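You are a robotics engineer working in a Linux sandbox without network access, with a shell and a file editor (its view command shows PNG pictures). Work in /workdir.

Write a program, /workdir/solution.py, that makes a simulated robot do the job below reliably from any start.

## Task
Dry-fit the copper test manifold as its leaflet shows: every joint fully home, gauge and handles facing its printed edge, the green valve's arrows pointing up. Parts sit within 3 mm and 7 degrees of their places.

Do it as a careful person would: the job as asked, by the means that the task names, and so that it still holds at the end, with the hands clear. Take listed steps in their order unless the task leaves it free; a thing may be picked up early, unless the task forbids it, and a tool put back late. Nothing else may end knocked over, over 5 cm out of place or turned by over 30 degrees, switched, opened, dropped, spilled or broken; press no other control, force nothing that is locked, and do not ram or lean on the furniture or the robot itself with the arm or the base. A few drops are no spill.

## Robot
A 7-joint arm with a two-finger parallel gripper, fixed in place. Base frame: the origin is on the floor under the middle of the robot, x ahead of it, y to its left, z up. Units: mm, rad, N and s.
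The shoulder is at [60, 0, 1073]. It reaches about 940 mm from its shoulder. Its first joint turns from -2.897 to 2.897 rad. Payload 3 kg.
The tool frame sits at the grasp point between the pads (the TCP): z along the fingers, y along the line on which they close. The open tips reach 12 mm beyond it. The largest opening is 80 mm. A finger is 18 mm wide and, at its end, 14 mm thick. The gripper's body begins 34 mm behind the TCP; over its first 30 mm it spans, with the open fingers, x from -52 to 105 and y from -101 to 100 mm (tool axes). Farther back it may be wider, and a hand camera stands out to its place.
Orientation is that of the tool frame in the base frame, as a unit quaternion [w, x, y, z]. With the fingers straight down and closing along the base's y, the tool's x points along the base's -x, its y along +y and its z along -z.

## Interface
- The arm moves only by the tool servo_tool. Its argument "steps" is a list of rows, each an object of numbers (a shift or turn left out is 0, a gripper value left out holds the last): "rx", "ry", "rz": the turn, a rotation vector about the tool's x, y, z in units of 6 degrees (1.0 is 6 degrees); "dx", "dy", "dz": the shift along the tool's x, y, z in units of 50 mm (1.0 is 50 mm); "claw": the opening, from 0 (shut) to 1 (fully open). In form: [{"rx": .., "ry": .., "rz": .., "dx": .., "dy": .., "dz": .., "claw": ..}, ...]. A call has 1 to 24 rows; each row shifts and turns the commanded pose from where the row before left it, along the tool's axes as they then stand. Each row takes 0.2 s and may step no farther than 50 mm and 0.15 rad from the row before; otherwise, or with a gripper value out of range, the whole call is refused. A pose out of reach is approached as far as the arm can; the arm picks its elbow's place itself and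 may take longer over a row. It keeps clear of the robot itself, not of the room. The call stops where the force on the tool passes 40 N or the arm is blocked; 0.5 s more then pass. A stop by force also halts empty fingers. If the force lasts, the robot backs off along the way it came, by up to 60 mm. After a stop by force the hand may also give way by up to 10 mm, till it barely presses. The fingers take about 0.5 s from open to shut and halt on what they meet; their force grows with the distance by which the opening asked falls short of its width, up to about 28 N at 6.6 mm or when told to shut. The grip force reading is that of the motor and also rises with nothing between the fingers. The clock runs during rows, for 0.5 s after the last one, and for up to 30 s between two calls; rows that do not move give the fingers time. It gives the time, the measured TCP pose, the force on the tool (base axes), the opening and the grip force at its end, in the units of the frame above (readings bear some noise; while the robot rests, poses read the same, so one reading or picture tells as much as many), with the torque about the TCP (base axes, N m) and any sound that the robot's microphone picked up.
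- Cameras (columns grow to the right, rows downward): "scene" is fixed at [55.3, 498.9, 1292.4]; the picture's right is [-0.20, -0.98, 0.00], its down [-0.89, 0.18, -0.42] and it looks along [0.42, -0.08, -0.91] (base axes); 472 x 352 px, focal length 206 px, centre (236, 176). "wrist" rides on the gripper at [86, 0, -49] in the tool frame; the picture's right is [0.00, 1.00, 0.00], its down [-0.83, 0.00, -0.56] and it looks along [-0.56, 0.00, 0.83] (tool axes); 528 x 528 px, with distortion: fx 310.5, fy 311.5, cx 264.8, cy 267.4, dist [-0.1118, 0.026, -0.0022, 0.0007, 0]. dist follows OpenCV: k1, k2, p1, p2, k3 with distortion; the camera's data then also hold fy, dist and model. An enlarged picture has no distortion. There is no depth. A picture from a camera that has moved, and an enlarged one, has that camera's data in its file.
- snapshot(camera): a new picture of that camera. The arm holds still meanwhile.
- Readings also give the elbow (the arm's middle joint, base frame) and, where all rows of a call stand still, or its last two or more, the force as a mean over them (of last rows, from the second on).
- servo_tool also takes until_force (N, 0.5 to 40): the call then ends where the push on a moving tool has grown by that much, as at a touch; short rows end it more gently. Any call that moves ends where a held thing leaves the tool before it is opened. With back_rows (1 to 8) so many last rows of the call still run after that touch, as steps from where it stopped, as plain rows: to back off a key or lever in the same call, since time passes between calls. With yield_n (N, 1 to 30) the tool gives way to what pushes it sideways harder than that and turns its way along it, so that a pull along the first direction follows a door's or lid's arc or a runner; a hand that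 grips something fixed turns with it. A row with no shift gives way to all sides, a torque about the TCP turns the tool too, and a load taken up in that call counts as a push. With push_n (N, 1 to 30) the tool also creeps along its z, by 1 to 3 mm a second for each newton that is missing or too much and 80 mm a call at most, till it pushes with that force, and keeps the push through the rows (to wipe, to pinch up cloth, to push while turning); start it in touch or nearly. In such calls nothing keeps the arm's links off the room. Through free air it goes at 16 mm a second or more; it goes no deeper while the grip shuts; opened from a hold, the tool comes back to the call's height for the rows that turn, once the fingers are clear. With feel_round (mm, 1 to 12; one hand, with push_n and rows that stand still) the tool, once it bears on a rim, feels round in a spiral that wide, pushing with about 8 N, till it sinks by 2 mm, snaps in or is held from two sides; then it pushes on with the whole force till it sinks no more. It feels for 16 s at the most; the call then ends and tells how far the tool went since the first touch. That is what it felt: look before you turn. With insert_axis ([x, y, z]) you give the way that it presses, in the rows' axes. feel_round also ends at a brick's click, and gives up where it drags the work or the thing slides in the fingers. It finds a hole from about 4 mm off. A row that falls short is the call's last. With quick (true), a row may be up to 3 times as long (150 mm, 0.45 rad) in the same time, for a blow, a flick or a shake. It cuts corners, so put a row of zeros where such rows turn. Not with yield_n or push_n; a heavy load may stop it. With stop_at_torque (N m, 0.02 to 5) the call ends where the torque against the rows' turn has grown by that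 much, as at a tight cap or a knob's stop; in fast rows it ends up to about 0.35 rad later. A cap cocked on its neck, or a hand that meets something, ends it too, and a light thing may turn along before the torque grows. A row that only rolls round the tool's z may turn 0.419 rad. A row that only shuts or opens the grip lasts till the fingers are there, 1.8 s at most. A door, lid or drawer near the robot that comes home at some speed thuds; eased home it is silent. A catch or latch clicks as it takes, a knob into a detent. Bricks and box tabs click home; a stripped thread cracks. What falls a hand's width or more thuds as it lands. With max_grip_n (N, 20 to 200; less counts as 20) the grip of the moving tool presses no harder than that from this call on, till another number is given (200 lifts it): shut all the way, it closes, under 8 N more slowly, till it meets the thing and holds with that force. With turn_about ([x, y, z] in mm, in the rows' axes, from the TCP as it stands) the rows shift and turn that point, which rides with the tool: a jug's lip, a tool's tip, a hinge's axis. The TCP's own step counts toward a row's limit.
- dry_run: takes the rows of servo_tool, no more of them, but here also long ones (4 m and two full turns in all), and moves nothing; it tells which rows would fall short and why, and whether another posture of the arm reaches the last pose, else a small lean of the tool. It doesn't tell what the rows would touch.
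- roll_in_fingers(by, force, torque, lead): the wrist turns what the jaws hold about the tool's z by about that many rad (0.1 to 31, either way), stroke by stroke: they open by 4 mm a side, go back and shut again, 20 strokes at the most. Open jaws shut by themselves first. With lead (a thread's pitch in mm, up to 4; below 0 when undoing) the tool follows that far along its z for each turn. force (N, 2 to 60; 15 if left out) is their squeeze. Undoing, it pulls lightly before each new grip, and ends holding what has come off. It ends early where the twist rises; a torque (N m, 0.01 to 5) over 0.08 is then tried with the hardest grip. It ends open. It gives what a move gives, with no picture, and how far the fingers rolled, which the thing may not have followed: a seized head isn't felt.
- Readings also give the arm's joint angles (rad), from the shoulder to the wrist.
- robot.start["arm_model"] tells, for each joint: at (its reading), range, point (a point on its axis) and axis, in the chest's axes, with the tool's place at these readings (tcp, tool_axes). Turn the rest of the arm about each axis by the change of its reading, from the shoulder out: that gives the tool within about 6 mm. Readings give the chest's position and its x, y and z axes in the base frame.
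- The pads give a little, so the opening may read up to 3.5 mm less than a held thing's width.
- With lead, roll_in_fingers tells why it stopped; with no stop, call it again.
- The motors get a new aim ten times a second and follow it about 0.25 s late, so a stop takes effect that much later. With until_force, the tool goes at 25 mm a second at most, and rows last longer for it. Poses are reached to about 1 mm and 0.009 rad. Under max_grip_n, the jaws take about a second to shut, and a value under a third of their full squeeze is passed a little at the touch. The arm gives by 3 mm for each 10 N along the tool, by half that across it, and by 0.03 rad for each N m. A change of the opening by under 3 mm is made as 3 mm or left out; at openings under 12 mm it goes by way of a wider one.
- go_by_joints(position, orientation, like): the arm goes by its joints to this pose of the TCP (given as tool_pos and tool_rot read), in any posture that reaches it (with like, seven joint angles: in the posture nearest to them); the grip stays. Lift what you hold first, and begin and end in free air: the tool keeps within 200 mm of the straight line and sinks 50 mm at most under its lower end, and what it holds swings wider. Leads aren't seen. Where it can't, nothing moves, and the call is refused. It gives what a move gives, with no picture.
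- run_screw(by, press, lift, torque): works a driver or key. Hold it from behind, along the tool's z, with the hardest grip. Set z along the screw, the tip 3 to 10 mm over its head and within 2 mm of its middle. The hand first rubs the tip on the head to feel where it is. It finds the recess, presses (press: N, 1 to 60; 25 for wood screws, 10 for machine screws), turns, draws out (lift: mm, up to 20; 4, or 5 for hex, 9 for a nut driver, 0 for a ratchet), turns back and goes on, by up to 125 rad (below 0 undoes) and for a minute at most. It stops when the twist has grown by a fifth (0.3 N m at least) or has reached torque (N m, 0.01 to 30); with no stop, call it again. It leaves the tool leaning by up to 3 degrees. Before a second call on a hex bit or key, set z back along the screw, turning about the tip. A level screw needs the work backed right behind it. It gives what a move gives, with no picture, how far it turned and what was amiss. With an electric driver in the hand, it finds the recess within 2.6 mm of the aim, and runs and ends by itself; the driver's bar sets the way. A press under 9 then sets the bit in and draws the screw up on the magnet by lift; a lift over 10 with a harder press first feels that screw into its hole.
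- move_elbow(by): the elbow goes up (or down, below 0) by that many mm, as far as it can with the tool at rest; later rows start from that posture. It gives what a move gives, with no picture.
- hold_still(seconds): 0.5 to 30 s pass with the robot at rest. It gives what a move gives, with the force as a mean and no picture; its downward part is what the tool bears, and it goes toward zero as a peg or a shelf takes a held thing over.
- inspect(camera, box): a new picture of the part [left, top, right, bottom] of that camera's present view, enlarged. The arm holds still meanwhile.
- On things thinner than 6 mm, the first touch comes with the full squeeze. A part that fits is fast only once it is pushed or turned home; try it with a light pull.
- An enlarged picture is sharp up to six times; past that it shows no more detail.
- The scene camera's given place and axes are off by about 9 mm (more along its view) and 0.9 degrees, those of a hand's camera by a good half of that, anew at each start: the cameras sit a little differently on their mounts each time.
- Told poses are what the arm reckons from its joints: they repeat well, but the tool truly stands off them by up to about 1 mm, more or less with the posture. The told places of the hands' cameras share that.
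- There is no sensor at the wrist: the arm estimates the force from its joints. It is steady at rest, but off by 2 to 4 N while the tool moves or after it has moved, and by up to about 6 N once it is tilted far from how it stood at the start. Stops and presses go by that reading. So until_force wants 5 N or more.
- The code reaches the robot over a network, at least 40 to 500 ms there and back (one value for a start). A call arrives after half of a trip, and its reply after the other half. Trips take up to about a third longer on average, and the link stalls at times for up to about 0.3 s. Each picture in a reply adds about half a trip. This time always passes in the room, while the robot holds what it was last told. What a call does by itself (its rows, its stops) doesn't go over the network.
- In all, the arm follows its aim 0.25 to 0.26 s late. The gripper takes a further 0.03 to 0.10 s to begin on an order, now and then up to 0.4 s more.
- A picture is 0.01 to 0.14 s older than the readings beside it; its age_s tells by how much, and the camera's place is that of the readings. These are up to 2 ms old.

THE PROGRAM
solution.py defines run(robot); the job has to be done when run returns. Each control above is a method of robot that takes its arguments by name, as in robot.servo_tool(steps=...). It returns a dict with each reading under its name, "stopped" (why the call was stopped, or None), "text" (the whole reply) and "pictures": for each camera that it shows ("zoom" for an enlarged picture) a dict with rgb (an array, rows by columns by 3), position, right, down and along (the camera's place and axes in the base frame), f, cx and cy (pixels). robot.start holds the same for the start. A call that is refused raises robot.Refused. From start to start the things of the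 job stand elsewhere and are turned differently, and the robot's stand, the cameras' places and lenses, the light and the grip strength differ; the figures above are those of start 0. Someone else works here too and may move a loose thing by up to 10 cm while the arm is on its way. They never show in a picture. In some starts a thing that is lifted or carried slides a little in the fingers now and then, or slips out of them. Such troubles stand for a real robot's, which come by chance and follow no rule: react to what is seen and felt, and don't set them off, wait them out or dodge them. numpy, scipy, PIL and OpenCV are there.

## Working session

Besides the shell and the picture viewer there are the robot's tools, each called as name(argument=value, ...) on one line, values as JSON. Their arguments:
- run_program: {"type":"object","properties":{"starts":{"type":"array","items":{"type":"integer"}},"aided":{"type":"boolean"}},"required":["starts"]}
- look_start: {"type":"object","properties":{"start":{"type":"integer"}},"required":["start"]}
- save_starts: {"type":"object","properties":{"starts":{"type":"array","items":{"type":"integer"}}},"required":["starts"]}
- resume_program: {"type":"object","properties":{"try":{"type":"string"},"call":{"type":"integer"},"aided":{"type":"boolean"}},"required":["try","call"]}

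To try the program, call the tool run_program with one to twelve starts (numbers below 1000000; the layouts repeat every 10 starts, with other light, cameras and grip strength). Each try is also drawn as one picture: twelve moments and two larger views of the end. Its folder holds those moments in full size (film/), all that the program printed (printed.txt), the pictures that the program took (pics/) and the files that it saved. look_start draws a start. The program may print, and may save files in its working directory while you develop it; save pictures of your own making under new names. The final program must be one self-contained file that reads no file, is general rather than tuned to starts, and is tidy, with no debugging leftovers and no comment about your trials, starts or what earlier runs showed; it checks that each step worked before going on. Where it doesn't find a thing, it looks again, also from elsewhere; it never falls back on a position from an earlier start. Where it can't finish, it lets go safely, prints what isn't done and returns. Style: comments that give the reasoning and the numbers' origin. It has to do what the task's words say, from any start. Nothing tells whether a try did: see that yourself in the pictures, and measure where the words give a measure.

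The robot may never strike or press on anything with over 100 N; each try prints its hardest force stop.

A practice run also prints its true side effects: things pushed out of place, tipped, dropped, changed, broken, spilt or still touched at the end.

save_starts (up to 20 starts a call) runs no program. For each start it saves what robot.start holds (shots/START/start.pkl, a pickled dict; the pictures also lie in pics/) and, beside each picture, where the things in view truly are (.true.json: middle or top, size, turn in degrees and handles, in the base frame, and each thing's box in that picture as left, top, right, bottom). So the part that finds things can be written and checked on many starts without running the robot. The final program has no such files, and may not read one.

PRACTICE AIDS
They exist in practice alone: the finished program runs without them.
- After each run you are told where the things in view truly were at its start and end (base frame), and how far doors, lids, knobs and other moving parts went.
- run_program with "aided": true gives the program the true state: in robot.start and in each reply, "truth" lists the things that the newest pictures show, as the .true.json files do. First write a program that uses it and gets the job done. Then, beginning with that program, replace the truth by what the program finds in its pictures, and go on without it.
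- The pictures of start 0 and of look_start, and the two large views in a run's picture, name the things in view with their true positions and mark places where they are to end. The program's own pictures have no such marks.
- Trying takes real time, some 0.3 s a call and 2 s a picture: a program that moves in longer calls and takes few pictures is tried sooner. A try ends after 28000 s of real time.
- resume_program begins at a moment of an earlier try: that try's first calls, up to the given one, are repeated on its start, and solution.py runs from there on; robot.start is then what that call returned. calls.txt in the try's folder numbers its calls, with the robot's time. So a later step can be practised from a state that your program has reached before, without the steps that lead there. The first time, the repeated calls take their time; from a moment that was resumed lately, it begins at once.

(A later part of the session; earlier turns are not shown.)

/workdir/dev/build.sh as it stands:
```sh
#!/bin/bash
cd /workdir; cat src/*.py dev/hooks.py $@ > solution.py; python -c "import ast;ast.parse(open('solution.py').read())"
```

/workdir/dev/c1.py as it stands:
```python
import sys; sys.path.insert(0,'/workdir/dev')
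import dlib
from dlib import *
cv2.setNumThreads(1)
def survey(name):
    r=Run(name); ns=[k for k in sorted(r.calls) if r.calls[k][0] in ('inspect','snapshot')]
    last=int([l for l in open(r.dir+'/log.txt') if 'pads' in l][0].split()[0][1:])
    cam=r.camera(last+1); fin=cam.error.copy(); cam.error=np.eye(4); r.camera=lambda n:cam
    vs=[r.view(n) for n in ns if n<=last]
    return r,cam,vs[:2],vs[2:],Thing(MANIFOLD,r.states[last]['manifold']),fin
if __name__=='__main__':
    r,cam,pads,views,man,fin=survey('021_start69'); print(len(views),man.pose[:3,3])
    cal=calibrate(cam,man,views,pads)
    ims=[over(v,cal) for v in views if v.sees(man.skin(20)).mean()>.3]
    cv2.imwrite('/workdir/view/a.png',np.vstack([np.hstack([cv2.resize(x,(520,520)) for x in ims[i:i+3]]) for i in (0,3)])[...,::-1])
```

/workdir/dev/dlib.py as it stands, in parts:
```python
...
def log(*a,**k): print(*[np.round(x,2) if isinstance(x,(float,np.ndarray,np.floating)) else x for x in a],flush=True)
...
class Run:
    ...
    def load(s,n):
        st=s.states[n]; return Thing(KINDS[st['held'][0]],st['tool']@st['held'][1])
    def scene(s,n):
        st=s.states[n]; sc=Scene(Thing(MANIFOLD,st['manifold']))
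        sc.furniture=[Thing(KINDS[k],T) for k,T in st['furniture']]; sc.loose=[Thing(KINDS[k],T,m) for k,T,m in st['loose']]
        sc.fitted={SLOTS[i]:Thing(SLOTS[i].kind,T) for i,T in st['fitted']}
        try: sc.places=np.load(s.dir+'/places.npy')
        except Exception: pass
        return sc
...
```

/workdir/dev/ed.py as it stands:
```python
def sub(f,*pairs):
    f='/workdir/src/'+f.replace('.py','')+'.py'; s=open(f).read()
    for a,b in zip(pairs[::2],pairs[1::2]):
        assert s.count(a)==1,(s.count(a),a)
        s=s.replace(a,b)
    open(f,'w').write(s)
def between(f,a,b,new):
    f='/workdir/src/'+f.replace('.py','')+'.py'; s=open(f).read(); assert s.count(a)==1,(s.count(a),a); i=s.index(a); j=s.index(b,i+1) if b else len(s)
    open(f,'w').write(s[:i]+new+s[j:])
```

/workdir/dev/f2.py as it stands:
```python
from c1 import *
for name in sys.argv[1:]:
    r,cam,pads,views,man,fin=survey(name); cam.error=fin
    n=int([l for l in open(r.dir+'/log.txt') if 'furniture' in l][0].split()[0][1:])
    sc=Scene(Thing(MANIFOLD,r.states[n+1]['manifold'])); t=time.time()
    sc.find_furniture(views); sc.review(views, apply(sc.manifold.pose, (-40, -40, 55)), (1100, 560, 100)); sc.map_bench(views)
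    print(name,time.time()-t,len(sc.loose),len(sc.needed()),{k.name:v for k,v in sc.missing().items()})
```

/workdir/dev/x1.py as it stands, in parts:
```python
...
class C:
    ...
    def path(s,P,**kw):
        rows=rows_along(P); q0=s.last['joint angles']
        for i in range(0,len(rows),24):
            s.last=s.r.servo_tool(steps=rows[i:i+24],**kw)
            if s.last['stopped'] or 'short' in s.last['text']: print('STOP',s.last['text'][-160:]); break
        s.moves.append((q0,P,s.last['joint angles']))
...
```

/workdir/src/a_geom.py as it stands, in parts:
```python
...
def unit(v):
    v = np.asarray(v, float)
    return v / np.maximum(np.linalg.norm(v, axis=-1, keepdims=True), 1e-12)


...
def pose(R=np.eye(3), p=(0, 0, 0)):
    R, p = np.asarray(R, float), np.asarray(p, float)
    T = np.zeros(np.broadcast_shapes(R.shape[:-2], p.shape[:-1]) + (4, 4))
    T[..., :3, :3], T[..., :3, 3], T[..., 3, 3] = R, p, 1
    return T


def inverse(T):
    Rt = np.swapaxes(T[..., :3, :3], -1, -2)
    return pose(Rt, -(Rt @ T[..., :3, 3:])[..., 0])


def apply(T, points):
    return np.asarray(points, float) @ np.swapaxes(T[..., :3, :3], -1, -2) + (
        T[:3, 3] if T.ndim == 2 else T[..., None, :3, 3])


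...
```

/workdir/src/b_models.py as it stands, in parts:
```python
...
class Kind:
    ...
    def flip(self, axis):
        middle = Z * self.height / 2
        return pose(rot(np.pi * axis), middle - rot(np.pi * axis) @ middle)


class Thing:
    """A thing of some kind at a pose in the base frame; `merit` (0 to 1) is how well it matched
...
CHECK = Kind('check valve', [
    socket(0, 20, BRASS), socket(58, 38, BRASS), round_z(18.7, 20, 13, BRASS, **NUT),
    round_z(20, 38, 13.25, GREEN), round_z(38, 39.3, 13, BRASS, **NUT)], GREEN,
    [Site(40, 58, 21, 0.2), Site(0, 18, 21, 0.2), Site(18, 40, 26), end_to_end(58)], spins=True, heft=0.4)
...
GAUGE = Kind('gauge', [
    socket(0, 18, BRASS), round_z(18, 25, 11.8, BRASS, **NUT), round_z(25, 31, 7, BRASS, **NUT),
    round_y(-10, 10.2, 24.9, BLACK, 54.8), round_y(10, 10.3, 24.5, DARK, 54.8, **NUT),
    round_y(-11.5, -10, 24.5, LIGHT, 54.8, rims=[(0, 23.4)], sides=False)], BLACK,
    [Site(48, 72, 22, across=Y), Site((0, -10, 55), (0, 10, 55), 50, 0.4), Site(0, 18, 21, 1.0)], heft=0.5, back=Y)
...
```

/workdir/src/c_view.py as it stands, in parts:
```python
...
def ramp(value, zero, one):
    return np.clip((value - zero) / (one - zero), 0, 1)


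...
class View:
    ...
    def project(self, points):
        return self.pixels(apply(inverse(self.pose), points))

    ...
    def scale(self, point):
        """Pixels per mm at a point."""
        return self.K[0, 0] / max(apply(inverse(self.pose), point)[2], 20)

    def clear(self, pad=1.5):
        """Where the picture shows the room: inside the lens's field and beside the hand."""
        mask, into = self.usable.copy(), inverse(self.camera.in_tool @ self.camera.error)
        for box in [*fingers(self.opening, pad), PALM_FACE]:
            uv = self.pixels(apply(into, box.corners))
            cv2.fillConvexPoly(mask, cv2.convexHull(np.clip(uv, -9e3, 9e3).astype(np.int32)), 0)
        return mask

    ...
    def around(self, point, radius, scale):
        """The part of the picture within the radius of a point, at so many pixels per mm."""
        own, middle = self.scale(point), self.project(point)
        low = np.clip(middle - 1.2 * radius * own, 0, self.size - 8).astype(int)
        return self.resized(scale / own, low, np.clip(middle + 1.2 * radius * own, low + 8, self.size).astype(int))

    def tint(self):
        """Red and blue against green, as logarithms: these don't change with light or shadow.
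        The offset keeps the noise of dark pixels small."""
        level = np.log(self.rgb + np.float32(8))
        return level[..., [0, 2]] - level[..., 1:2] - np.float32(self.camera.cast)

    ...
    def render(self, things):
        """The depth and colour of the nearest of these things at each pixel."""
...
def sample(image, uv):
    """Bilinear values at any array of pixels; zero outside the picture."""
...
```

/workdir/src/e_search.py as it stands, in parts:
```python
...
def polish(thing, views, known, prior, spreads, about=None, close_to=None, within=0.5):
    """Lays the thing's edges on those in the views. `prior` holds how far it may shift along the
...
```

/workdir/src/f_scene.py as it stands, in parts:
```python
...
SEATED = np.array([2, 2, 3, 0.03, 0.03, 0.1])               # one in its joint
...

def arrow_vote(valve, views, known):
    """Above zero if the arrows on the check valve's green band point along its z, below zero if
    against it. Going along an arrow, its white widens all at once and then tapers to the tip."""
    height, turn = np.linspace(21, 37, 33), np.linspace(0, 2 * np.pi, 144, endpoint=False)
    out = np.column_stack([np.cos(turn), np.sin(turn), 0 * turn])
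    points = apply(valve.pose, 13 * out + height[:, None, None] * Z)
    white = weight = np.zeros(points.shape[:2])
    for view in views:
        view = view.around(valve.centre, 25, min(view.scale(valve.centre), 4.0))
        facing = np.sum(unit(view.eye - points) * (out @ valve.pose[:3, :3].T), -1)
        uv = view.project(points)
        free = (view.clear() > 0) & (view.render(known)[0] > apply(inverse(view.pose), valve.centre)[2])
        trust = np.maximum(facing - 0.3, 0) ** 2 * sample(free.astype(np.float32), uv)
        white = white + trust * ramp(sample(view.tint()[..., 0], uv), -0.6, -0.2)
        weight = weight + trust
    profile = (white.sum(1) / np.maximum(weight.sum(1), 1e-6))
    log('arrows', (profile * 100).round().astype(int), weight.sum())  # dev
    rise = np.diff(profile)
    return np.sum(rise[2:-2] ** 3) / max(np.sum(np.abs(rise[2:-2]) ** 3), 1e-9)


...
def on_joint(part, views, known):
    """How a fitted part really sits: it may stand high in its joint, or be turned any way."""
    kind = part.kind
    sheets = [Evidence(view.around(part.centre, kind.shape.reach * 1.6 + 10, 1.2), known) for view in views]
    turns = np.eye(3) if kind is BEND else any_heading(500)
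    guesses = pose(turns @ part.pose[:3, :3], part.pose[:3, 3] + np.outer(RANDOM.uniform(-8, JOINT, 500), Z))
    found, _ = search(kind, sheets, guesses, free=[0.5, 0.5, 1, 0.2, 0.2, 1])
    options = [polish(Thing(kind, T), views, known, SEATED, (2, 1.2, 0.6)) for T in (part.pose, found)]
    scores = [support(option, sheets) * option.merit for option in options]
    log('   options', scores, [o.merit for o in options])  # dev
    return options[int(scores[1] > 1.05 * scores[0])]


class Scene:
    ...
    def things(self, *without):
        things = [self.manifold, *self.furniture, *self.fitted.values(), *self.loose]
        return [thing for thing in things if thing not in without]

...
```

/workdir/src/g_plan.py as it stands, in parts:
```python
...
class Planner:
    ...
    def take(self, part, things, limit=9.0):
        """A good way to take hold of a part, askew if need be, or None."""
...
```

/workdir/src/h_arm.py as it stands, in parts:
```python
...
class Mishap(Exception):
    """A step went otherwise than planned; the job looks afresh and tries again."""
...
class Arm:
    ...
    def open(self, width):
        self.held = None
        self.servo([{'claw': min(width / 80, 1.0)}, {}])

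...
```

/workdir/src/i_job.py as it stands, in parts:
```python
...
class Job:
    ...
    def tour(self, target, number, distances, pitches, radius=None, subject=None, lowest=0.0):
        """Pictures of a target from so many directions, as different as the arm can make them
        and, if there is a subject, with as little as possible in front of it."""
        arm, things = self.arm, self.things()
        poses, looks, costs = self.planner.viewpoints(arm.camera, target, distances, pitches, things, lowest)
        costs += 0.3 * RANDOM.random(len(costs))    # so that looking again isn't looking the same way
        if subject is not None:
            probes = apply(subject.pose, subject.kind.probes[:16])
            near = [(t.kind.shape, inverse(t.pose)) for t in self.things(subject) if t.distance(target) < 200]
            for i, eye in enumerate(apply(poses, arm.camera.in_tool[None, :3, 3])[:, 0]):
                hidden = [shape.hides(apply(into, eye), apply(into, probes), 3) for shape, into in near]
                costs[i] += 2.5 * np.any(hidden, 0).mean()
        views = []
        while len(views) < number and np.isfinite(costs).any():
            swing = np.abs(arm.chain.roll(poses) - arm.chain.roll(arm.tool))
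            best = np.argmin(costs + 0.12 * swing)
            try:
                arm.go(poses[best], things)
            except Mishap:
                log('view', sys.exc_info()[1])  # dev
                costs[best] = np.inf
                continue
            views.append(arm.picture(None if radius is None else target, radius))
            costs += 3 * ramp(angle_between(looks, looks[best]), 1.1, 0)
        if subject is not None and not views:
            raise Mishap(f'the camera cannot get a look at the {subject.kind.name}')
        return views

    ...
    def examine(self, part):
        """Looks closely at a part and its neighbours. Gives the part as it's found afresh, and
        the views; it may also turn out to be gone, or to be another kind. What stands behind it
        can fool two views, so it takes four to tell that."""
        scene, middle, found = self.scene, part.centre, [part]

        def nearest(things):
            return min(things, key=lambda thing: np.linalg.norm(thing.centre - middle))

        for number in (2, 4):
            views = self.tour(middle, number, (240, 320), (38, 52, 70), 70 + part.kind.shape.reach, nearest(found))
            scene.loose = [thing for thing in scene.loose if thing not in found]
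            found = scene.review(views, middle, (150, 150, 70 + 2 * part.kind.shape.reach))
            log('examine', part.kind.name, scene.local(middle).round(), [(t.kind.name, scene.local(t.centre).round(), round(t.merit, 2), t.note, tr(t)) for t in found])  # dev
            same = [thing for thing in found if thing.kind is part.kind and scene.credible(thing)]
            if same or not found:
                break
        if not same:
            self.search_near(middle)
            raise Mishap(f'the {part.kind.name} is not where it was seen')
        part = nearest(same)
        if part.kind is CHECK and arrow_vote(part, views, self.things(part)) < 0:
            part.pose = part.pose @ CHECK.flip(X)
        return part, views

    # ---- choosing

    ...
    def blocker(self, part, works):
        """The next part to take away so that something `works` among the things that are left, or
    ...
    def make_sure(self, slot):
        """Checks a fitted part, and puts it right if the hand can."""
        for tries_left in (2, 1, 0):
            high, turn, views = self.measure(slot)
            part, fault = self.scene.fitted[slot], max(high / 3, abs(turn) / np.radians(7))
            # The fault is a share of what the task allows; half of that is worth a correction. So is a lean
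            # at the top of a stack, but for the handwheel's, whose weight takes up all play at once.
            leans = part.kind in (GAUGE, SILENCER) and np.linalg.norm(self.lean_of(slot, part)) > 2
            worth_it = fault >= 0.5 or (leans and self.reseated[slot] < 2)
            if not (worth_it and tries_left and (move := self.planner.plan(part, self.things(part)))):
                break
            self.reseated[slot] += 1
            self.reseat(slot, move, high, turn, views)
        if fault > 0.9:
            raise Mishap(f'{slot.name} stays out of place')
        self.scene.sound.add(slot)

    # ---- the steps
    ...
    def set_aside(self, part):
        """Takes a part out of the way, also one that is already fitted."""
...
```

View /workdir/view/a.png

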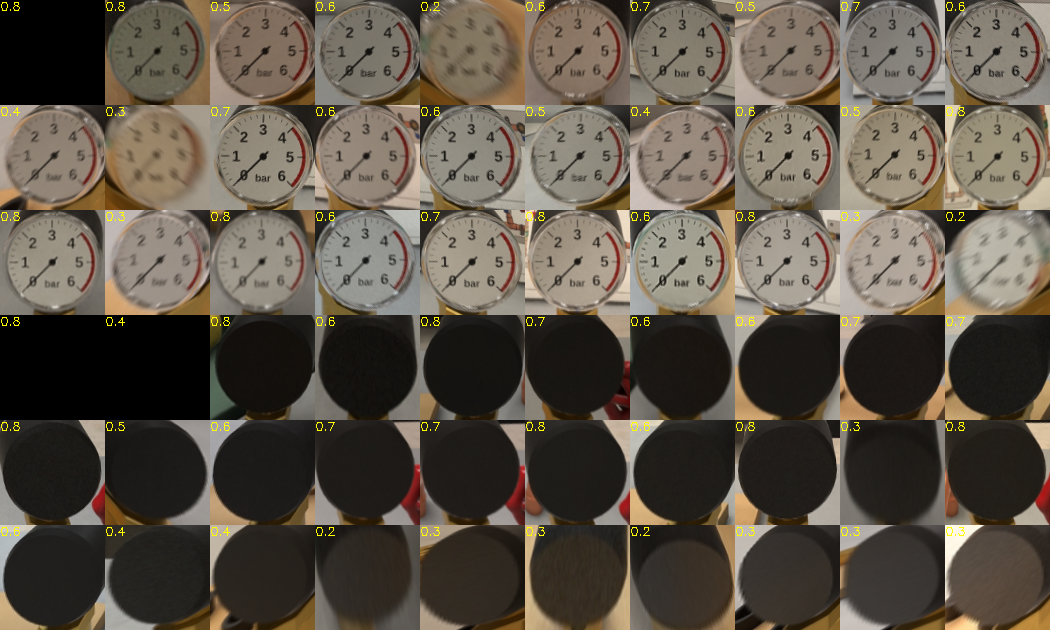

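```bash
cd /workdir/dev; export OMP_NUM_THREADS=1 OPENBLAS_NUM_THREADS=1; cat > h11.py <<'E'
from dlib import *
D=pickle.load(open('dial0.pkl','rb'))+pickle.load(open('dial1.pkl','rb'))
a=np.arange(-26,26.1,0.5); x,z=np.meshgrid(a,a); disc=np.hypot(x,z)<16
for side in (-1,1):
  for lo,hi in ((0.2,0.35),(0.35,0.5),(0.5,1)):
    F=[]
    for d in D:
        if d['side']!=side or not lo<=d['facing']<hi or d['free'][disc].mean()<0.9: continue
        g=d['im'].astype(np.float32).mean(2); b=ndimage.gaussian_filter(g,1.4)-ndimage.gaussian_filter(g,6)
        F.append((np.abs(b[disc]).mean(),np.median(np.abs(b[disc])),np.median(g[disc])))
    F=np.array(F); print(side,lo,len(F),*(np.percentile(F[:,i],[0,5,50,95,100]) for i in range(3)))
E
python h11.py; grep -n "DARK\|LIGHT" ../src/*.py | cut -c1-200; sed -n '/^def sample/,/^$/p' ../src/*.py
```

```text
-1 0.2 22 [ 6.31  6.49  8.52 12.89 13.02] [4.57 5.06 5.96 9.29 9.33] [ 93.   109.82 137.67 164.47 175.33]
-1 0.35 40 [ 7.04  7.56  9.92 13.15 13.79] [4.98 5.17 6.77 9.13 9.48] [104.   108.28 139.83 154.   171.  ]
-1 0.5 110 [ 7.75  9.1  11.37 14.46 18.43] [ 5.26  6.23  7.75  9.95 14.26] [100.67 113.93 135.67 161.77 175.67]
1 0.2 30 [0.18 0.2  0.41 0.85 1.  ] [0.14 0.16 0.29 0.62 0.67] [28.33 31.25 47.17 61.57 74.33]
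1 0.35 13 [0.14 0.15 0.27 0.45 0.5 ] [0.12 0.13 0.22 0.37 0.43] [19.   19.8  30.67 37.4  41.  ]
1 0.5 77 [0.12 0.15 0.24 0.64 6.52] [0.1  0.12 0.2  0.47 4.82] [12.33 16.2  25.67 30.87 52.67]
../src/b_models.py:8:GREY, COPPER, BRASS, BLUE, RED, GREEN, BLACK, WOOD, TAN, PAPER, LIGHT, DARK, ANY = range(13)
../src/b_models.py:149:    round_y(-10, 10.2, 24.9, BLACK, 54.8), round_y(10, 10.3, 24.5, DARK, 54.8, **NUT),
../src/b_models.py:150:    round_y(-11.5, -10, 24.5, LIGHT, 54.8, rims=[(0, 23.4)], sides=False)], BLACK,
../src/c_view.py:132:        fits[LIGHT] = ramp(light, 90, 120) * ramp(strength, 0.3, 0.2)
../src/c_view.py:133:        fits[DARK] = ramp(light, 120, 90) * ramp(strength, 0.45, 0.3)
def sample(image, uv):
    """Bilinear values at any array of pixels; zero outside the picture."""
    flat = np.asarray(uv, np.float32).reshape(-1, 2)
    rows = max(1, -(-len(flat) // 1024))
    grid = np.resize(flat, (rows, 1024, 2)) if len(flat) else np.zeros((1, 1, 2), np.float32)
    out = cv2.remap(image, grid, None, cv2.INTER_LINEAR)
    return out.reshape((-1,) + image.shape[2:])[:len(flat)].reshape(uv.shape[:-1] + image.shape[2:])
```

```bash
cd /workdir/dev; export OMP_NUM_THREADS=1 OPENBLAS_NUM_THREADS=1; grep -n "def arrow_vote" ../src/*.py; cat > e1.py <<'E'
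from ed import *
import glob
f=[g.split('/')[-1][:-3] for g in glob.glob('../src/*.py') if 'def arrow_vote' in open(g).read()][0]
sub(f,'''def arrow_vote(valve, views, known):''','''def in_plain_sight(points, thing, view, known):
    """For points on a thing: one where the view shows them, zero where something is in front of it."""
    free = (view.clear() > 0) & (view.render(known)[0] > apply(inverse(view.pose), thing.centre)[2])
    return sample(free.astype(np.float32), view.project(points))


def dial_vote(gauge, views, known):
    """Below zero if the gauge's dial is where its back is thought to be. A dial in shade is as grey
    as a gleaming back, but it has print: its grey varies by five levels or more, the back's by under one."""
    x, z = np.meshgrid(*[np.arange(-14, 14.1, 0.5)] * 2)
    vote = 0.0
    for view, side in product(views, (-1, 1)):
        view = view.around(gauge.centre, 45, min(view.scale(gauge.centre), 2.0))
        points = apply(gauge.pose, np.dstack([x, 0 * x + 11 * side, z + 55]))
        facing = side * unit(view.eye - gauge.centre) @ gauge.pose[:3, 1]
        if facing > 0.2 and in_plain_sight(points, gauge, view, known).mean() > 0.9:
            grey = sample(view.rgb, view.project(points)).mean(2)
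            printed = np.median(np.abs(ndimage.gaussian_filter(grey, 1.4) - ndimage.gaussian_filter(grey, 6))) > 2
            vote += facing * (-side if printed else side)
    return vote


def arrow_vote(valve, views, known):''','''        uv = view.project(points)
        free = (view.clear() > 0) & (view.render(known)[0] > apply(inverse(view.pose), valve.centre)[2])
        trust = np.maximum(facing - 0.3, 0) ** 2 * sample(free.astype(np.float32), uv)
        white = white + trust * ramp(sample(view.tint()[..., 0], uv), -0.6, -0.2)
''','''        trust = np.maximum(facing - 0.3, 0) ** 2 * in_plain_sight(points, valve, view, known)
        white = white + trust * ramp(sample(view.tint()[..., 0], view.project(points)), -0.6, -0.2)
''')
sub('f_scene','''    return options[int(scores[1] > 1.05 * scores[0])]
''','''    seen = options[int(scores[1] > 1.05 * scores[0])]
    if kind is GAUGE and dial_vote(seen, views, known) < 0:
        return polish(Thing(kind, seen.pose @ kind.flip(Z)), views, known, SEATED, (2, 1.2, 0.6))
    return seen
''')
sub('i_job','''            part.pose = part.pose @ CHECK.flip(X)
''','''            part.pose = part.pose @ CHECK.flip(X)
        if part.kind is GAUGE and dial_vote(part, views, self.things(part)) < 0:
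            part.pose = part.pose @ GAUGE.flip(Z)
''','''            best = np.argmin(costs + 0.12 * swing)
''','''            best = np.argmin(costs + 0.12 * swing + (0 if views else edge_on))
''','''        if subject is not None:
            probes''','''        # The first look at the gauge is at its dial or its back.
        edge_on = 2 * ramp(np.abs(looks @ subject.pose[:3, 1]), 0.5, 0.2) if subject and subject.kind is GAUGE else 0
        if subject is not None:
            probes''','''        """Checks a fitted part, and puts it right if the hand can."""
''','''        """Checks a fitted part, and puts it right where it is if the hand can. A long twist would
        drag the parts below along, so such a part is fitted anew."""
''','''            worth_it = fault >= 0.5 or (leans and self.reseated[slot] < 2)
''','''            worth_it = abs(turn) < 0.35 and (fault >= 0.5 or (leans and self.reseated[slot] < 2))
''','''            raise Mishap(f'{slot.name} stays out of place')
        self.scene.sound.add(slot)
''','''            self.take_down(slot)
            raise Mishap(f'{slot.name} is out of place and has to be fitted anew')
        self.scene.sound.add(slot)

    def take_down(self, slot):
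        """One step toward emptying a slot: what stands on its part or hems it in comes off first."""
        while above := [other for other in self.scene.fitted if slot in other.below]:
            slot = above[0]
        part = self.scene.fitted[slot]
        self.set_aside(self.blocker(part, lambda things: self.planner.take(part, things, 6)) or part)
''')
E
python e1.py; cat > h12.py <<'E'
from dlib import *
import os,re
cv2.setNumThreads(1)
V=[]
for d in sorted(glob.glob('/workdir/runs/0[23]*'))[int(sys.argv[1])::2]:
    if not os.path.exists(d+'/states.pkl') or not os.path.exists(d+'/start.pkl') or not os.path.exists(d+'/log.txt'): continue
    L=[l for l in open(d+'/log.txt') if 'examine gauge' in l or 'verify the gauge' in l]
    if not L: continue
    r=Run(d.split('/')[-1]); pics=[k for k in sorted(r.calls) if r.calls[k][0] in ('inspect','snapshot')]
    for l in L:
        n=int(l.split()[0][1:])
        if n+1 not in r.states: continue
        sc=r.scene(n+1); g=[t for t in sc.things() if t.kind is GAUGE]
        if not g: continue
        g=g[0]; views=[r.view(k) for k in [p for p in pics if p<=n][-2:]]
        a=dial_vote(g,views,sc.things(g)); b=dial_vote(Thing(GAUGE,g.pose@GAUGE.flip(Z)),views,sc.things(g)); V.append(a)
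        if a<0.2 or b>-0.2: print(d[-12:],n,round(a,2),round(b,2),l[-60:].strip())
print(len(V))
E
(python h12.py 0 & python h12.py 1; wait) 2>&1 | tail -30; /usr/bin/time -v python f2.py 037_start120 2>&1 | grep -i "maximum res\|037_\|Error"
```

```text
../src/f_scene.py:83:def arrow_vote(valve, views, known):
/021_start69 92 0.0 0.0 171 0.75)) 1.60 0.91) T:[ 3.3 -1.2 15.6] yaw - tilt 0/179))
/021_start69 106 0.0 0.0 200 0.51)) 1.30 0.85) T:[ 0.5 -2.1 12.1] yaw 0.3 tilt 0/3))
/026_start67 195 0.0 0.0 e 873 0.47)) 2.00 0.84) T:[0.1 0.8 0.7] yaw -0.6 tilt 0/1))
/026_start67 219 0.0 0.0 1. ] yaw -0.2 tilt 1/0 T:[-1.   0.2  0.8] yaw 0.0 tilt 1/0
/032_start94 590 0.0 0.0 [590 723s] examine gauge [ 190. -228.   12.] ()
037_start126 813 -0.76 0.76 0.71)) 2.00 0.72) T:[ 0.7 -0.8  0.6] yaw -178.3 tilt 0/1))
70
/033_start94 4 0.0 0.0 9 0.76)) 2.00 0.85) T:[-0.1 -0.4 -0.2] yaw 0.2 tilt 90/90))
037_start127 642 0.0 0.0 701 0.65)) 2.00 0.83) T:[-1.   0.1 -0. ] yaw 1.1 tilt 0/0))
80
```

```bash
cd /workdir; ls; ls dev; wc -l src/*.py; cat dev/mkresume.py; cat dev/hooks.py; cat dev/f2.py
```

```text
dev
pics
runs
shots
solution.py
src
start0
view
bak
build.sh
c1.py
c2.py
c3.py
cal9.pkl
cal_x.pkl
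cover.py
dial0.pkl
dial1.pkl
dlib.py
e1.py
ed.py
exp1.py
exp2.py
exp3.py
exp4.py
f1.py
f2.py
g1.py
g10.py
g11.py
g12.py
g13.py
g2.py
g3.py
g4.py
g4_0.txt
g4_1.txt
g5.py
g6.py
g7.py
g8.py
g9.py
h1.py
h10.py
h11.py
h12.py
h2.py
h3.py
h4.py
h5.py
h6.py
h7.py
h8.py
h9.py
hooks.py
inhand0.pkl
inhand1.pkl
lean.py
lean2.py
lean3.py
lean4.py
lint.py
ls_truth.py
merits.py
mfit.py
mkfinal.py
mkresume.py
mont.py
scene10.pkl
scene11.pkl
scene12.pkl
scene13.pkl
scene14.pkl
scene15.pkl
scene16.pkl
scene17.pkl
scene18.pkl
scene19.pkl
t.py
t2.py
t3.py
th.py
truth.py
v.py
w.py
w2.py
w3.py
w4.py
w5.py
w6.py
x1.py
x2lib.py
xlib.py
   290 src/a_geom.py
   228 src/b_models.py
   246 src/c_view.py
   151 src/d_arm.py
   212 src/e_search.py
   364 src/f_scene.py
   340 src/g_plan.py
   175 src/h_arm.py
   716 src/i_job.py
  2722 total
# usage: mkresume.py RUN N : builds solution.py to go on after call N of that run
import sys,base64,os; sys.path.insert(0,'/workdir/dev')
from dlib import *
r=Run(sys.argv[1]); n=int(sys.argv[2]); n=min(n,max(r.states)-1); st=r.states[n+1]
import glob; lens=json.load(open(sorted(glob.glob('/workdir/runs/*_'+sys.argv[1].split('_')[1]+'/pics/000_wrist.json'))[0]))
sc=r.scene(n+1); x,y=np.meshgrid(np.arange(-600,421,10),np.arange(100,260,10)); pl=np.vstack([sc.places,apply(sc.manifold.pose,np.dstack([x,y,0*x]).reshape(-1,3))])
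blob=base64.b64encode(pickle.dumps((st,r.start,lens,pl.astype(np.float32)))).decode()
open('/tmp/resume.py','w').write(f'''
import base64 as _b
_st,_start,_lens,_pl=_pk.loads(_b.b64decode("{blob}"))
_K={{k.name:k for k in PARTS+(MANIFOLD,PIPE_BOARD,FITTINGS_BOARD,LEAFLET)}}
_run=run
class _R:
    def __init__(s,robot): s._r=robot; s.Refused=robot.Refused; _lens['rgb']=np.zeros((528,528,3),np.uint8); s.start=dict(_start,pictures=dict(wrist=_lens)); s.now=robot.start
    def __getattr__(s,n): return getattr(s._r,n)
def _bearings(job):
    arm=job.arm; arm.now=arm.robot._r.now; arm.camera.error=_st['error']; arm.camera.cast=_st['cast']; arm.camera.in_tool=_st['in_tool']
    sc=job.scene=Scene(Thing(MANIFOLD,_st['manifold'])); sc.places=_pl.astype(float); np.save('places.npy',sc.places)
    sc.furniture=[Thing(_K[k],T) for k,T in _st['furniture']]; sc.loose=[Thing(_K[k],T,m) for k,T,m in _st['loose']]
    sc.fitted={{SLOTS[i]:Thing(SLOTS[i].kind,T) for i,T in _st['fitted']}}; sc.sound=set(sc.fitted)
    if _st['held']: arm.held=Thing(_K[_st['held'][0]],_st['held'][1])
    job.planner.bench, arm.ceiling = sc.bench, sc.bench + 340
Job.get_bearings=_bearings
def run(robot): _run(_R(robot))
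''')
os.system('bash /workdir/dev/build.sh /tmp/resume.py')


# ---- development hooks
import pickle as _pk, time as _tm, sys as _sy
cv2.setNumThreads(1)
np.set_printoptions(suppress=True, precision=2, linewidth=200)
_LOG = open('log.txt', 'w'); _T0 = _tm.time(); _EV = []; _JOB = []; _TR = [None]; _N = [0]
def _f(x):
    if isinstance(x, (float, np.floating)): return f'{x:.2f}'
    if isinstance(x, (list, tuple)): return '(' + ' '.join(_f(y) for y in x) + ')'
    return str(x)
def log(*a):
    s = ' '.join(_f(x) for x in a); _LOG.write(f'[{_N[0]} {_tm.time()-_T0:.0f}s] ' + s + '\n'); _LOG.flush()
_NAMES = {'short copper riser':'short riser','medium copper riser':'medium riser','long copper riser':'long riser','blue ball cock':'ball cock','air silencer':'silencer','manifold gauge':'gauge'}
def tr(thing):
    T = _TR[0]
    if not T: return ''
    T = T['things'] if isinstance(T, dict) else T
    c = [t for t in T if _NAMES.get(t['name'], t['name']) == thing.kind.name]
    if not c: return 'T:none'
    t = min(c, key=lambda t: np.linalg.norm(thing.centre - t['centre']))
    d = np.array(t['centre']) - thing.centre
    return 'T:%s yaw %s tilt %d/%d' % (d.round(1), '-' if thing.kind.spins else round(float(np.degrees(wrap(np.radians(t['yaw']) - heading(thing.pose[:3, 0])))), 1), t['tilt'], round(np.degrees(angle_between(thing.pose[:3, 2], Z))))
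def trace(arm, args):
    r = arm.now
    if r['stopped'] and 'until_force' not in args and 'push_n' not in args or 'heard' in r['text'] or 'short' in r['text']:
        log('  reply', r['stopped'], r['text'].split(']]')[-1][-200:].strip())
def _state(job):
    sc, arm = job.scene, job.arm
    d = dict(error=arm.camera.error, cast=arm.camera.cast, in_tool=arm.camera.in_tool, opening=arm.opening, tool=arm.tool, q=arm.now['joint angles'],
             held=arm.held and (arm.held.kind.name, arm.held.pose.copy()), refused=list(arm.planner.refused))
    if sc: d.update(manifold=sc.manifold.pose, furniture=[(t.kind.name, t.pose) for t in sc.furniture], loose=[(t.kind.name, t.pose, t.merit) for t in sc.loose],
                    fitted=[(SLOTS.index(s), t.pose) for s, t in sc.fitted.items()])
    return d
class _Spy:
    def __init__(s, robot): s._r = robot; s.start = robot.start; s.Refused = robot.Refused
    def __getattr__(s, name):
        f = getattr(s._r, name)
        def g(**k):
            _N[0] += 1
            if _JOB:
                with open('states.pkl', 'ab') as h: _pk.dump((_N[0], name, k if name != 'servo_tool' else {a: b for a, b in k.items() if a != 'steps'}, _state(_JOB[0])), h)
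            r = f(**k)
            if 'truth' in r and name in ('inspect', 'snapshot'):
                _TR[0] = r['truth']
                with open('truth.pkl', 'ab') as h: _pk.dump((_N[0], r['truth']), h)
            return r
        return g
_init = Job.__init__
def _new(self, robot): _init(self, _Spy(robot)); _JOB.append(self); _pk.dump({k: v for k, v in robot.start.items() if k != 'pictures'}, open('start.pkl', 'wb'))
Job.__init__ = _new
def report(job):
    sc = job.scene; np.save('places.npy', sc.places)
    log('furniture', [(t.kind.name, sc.local(t.pose[:3, 3])[:2].round(), round(t.merit, 2)) for t in sc.furniture], len(sc.places))
    for t in sc.loose: log('  ', t.kind.name, sc.local(t.centre).round(), round(np.degrees(angle_between(t.pose[:3, 2], Z))), t.merit)
def finish(job):
    print('fitted', len(job.scene.fitted) if job.scene else None, 'calls', _N[0], 'real', round(_tm.time() - _T0), 'cpu', round(_tm.process_time()))
from c1 import *
for name in sys.argv[1:]:
    r,cam,pads,views,man,fin=survey(name); cam.error=fin
    n=int([l for l in open(r.dir+'/log.txt') if 'furniture' in l][0].split()[0][1:])
    sc=Scene(Thing(MANIFOLD,r.states[n+1]['manifold'])); t=time.time()
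    sc.find_furniture(views); sc.review(views, apply(sc.manifold.pose, (-40, -40, 55)), (1100, 560, 100)); sc.map_bench(views)
    print(name,time.time()-t,len(sc.loose),len(sc.needed()),{k.name:v for k,v in sc.missing().items()})
```

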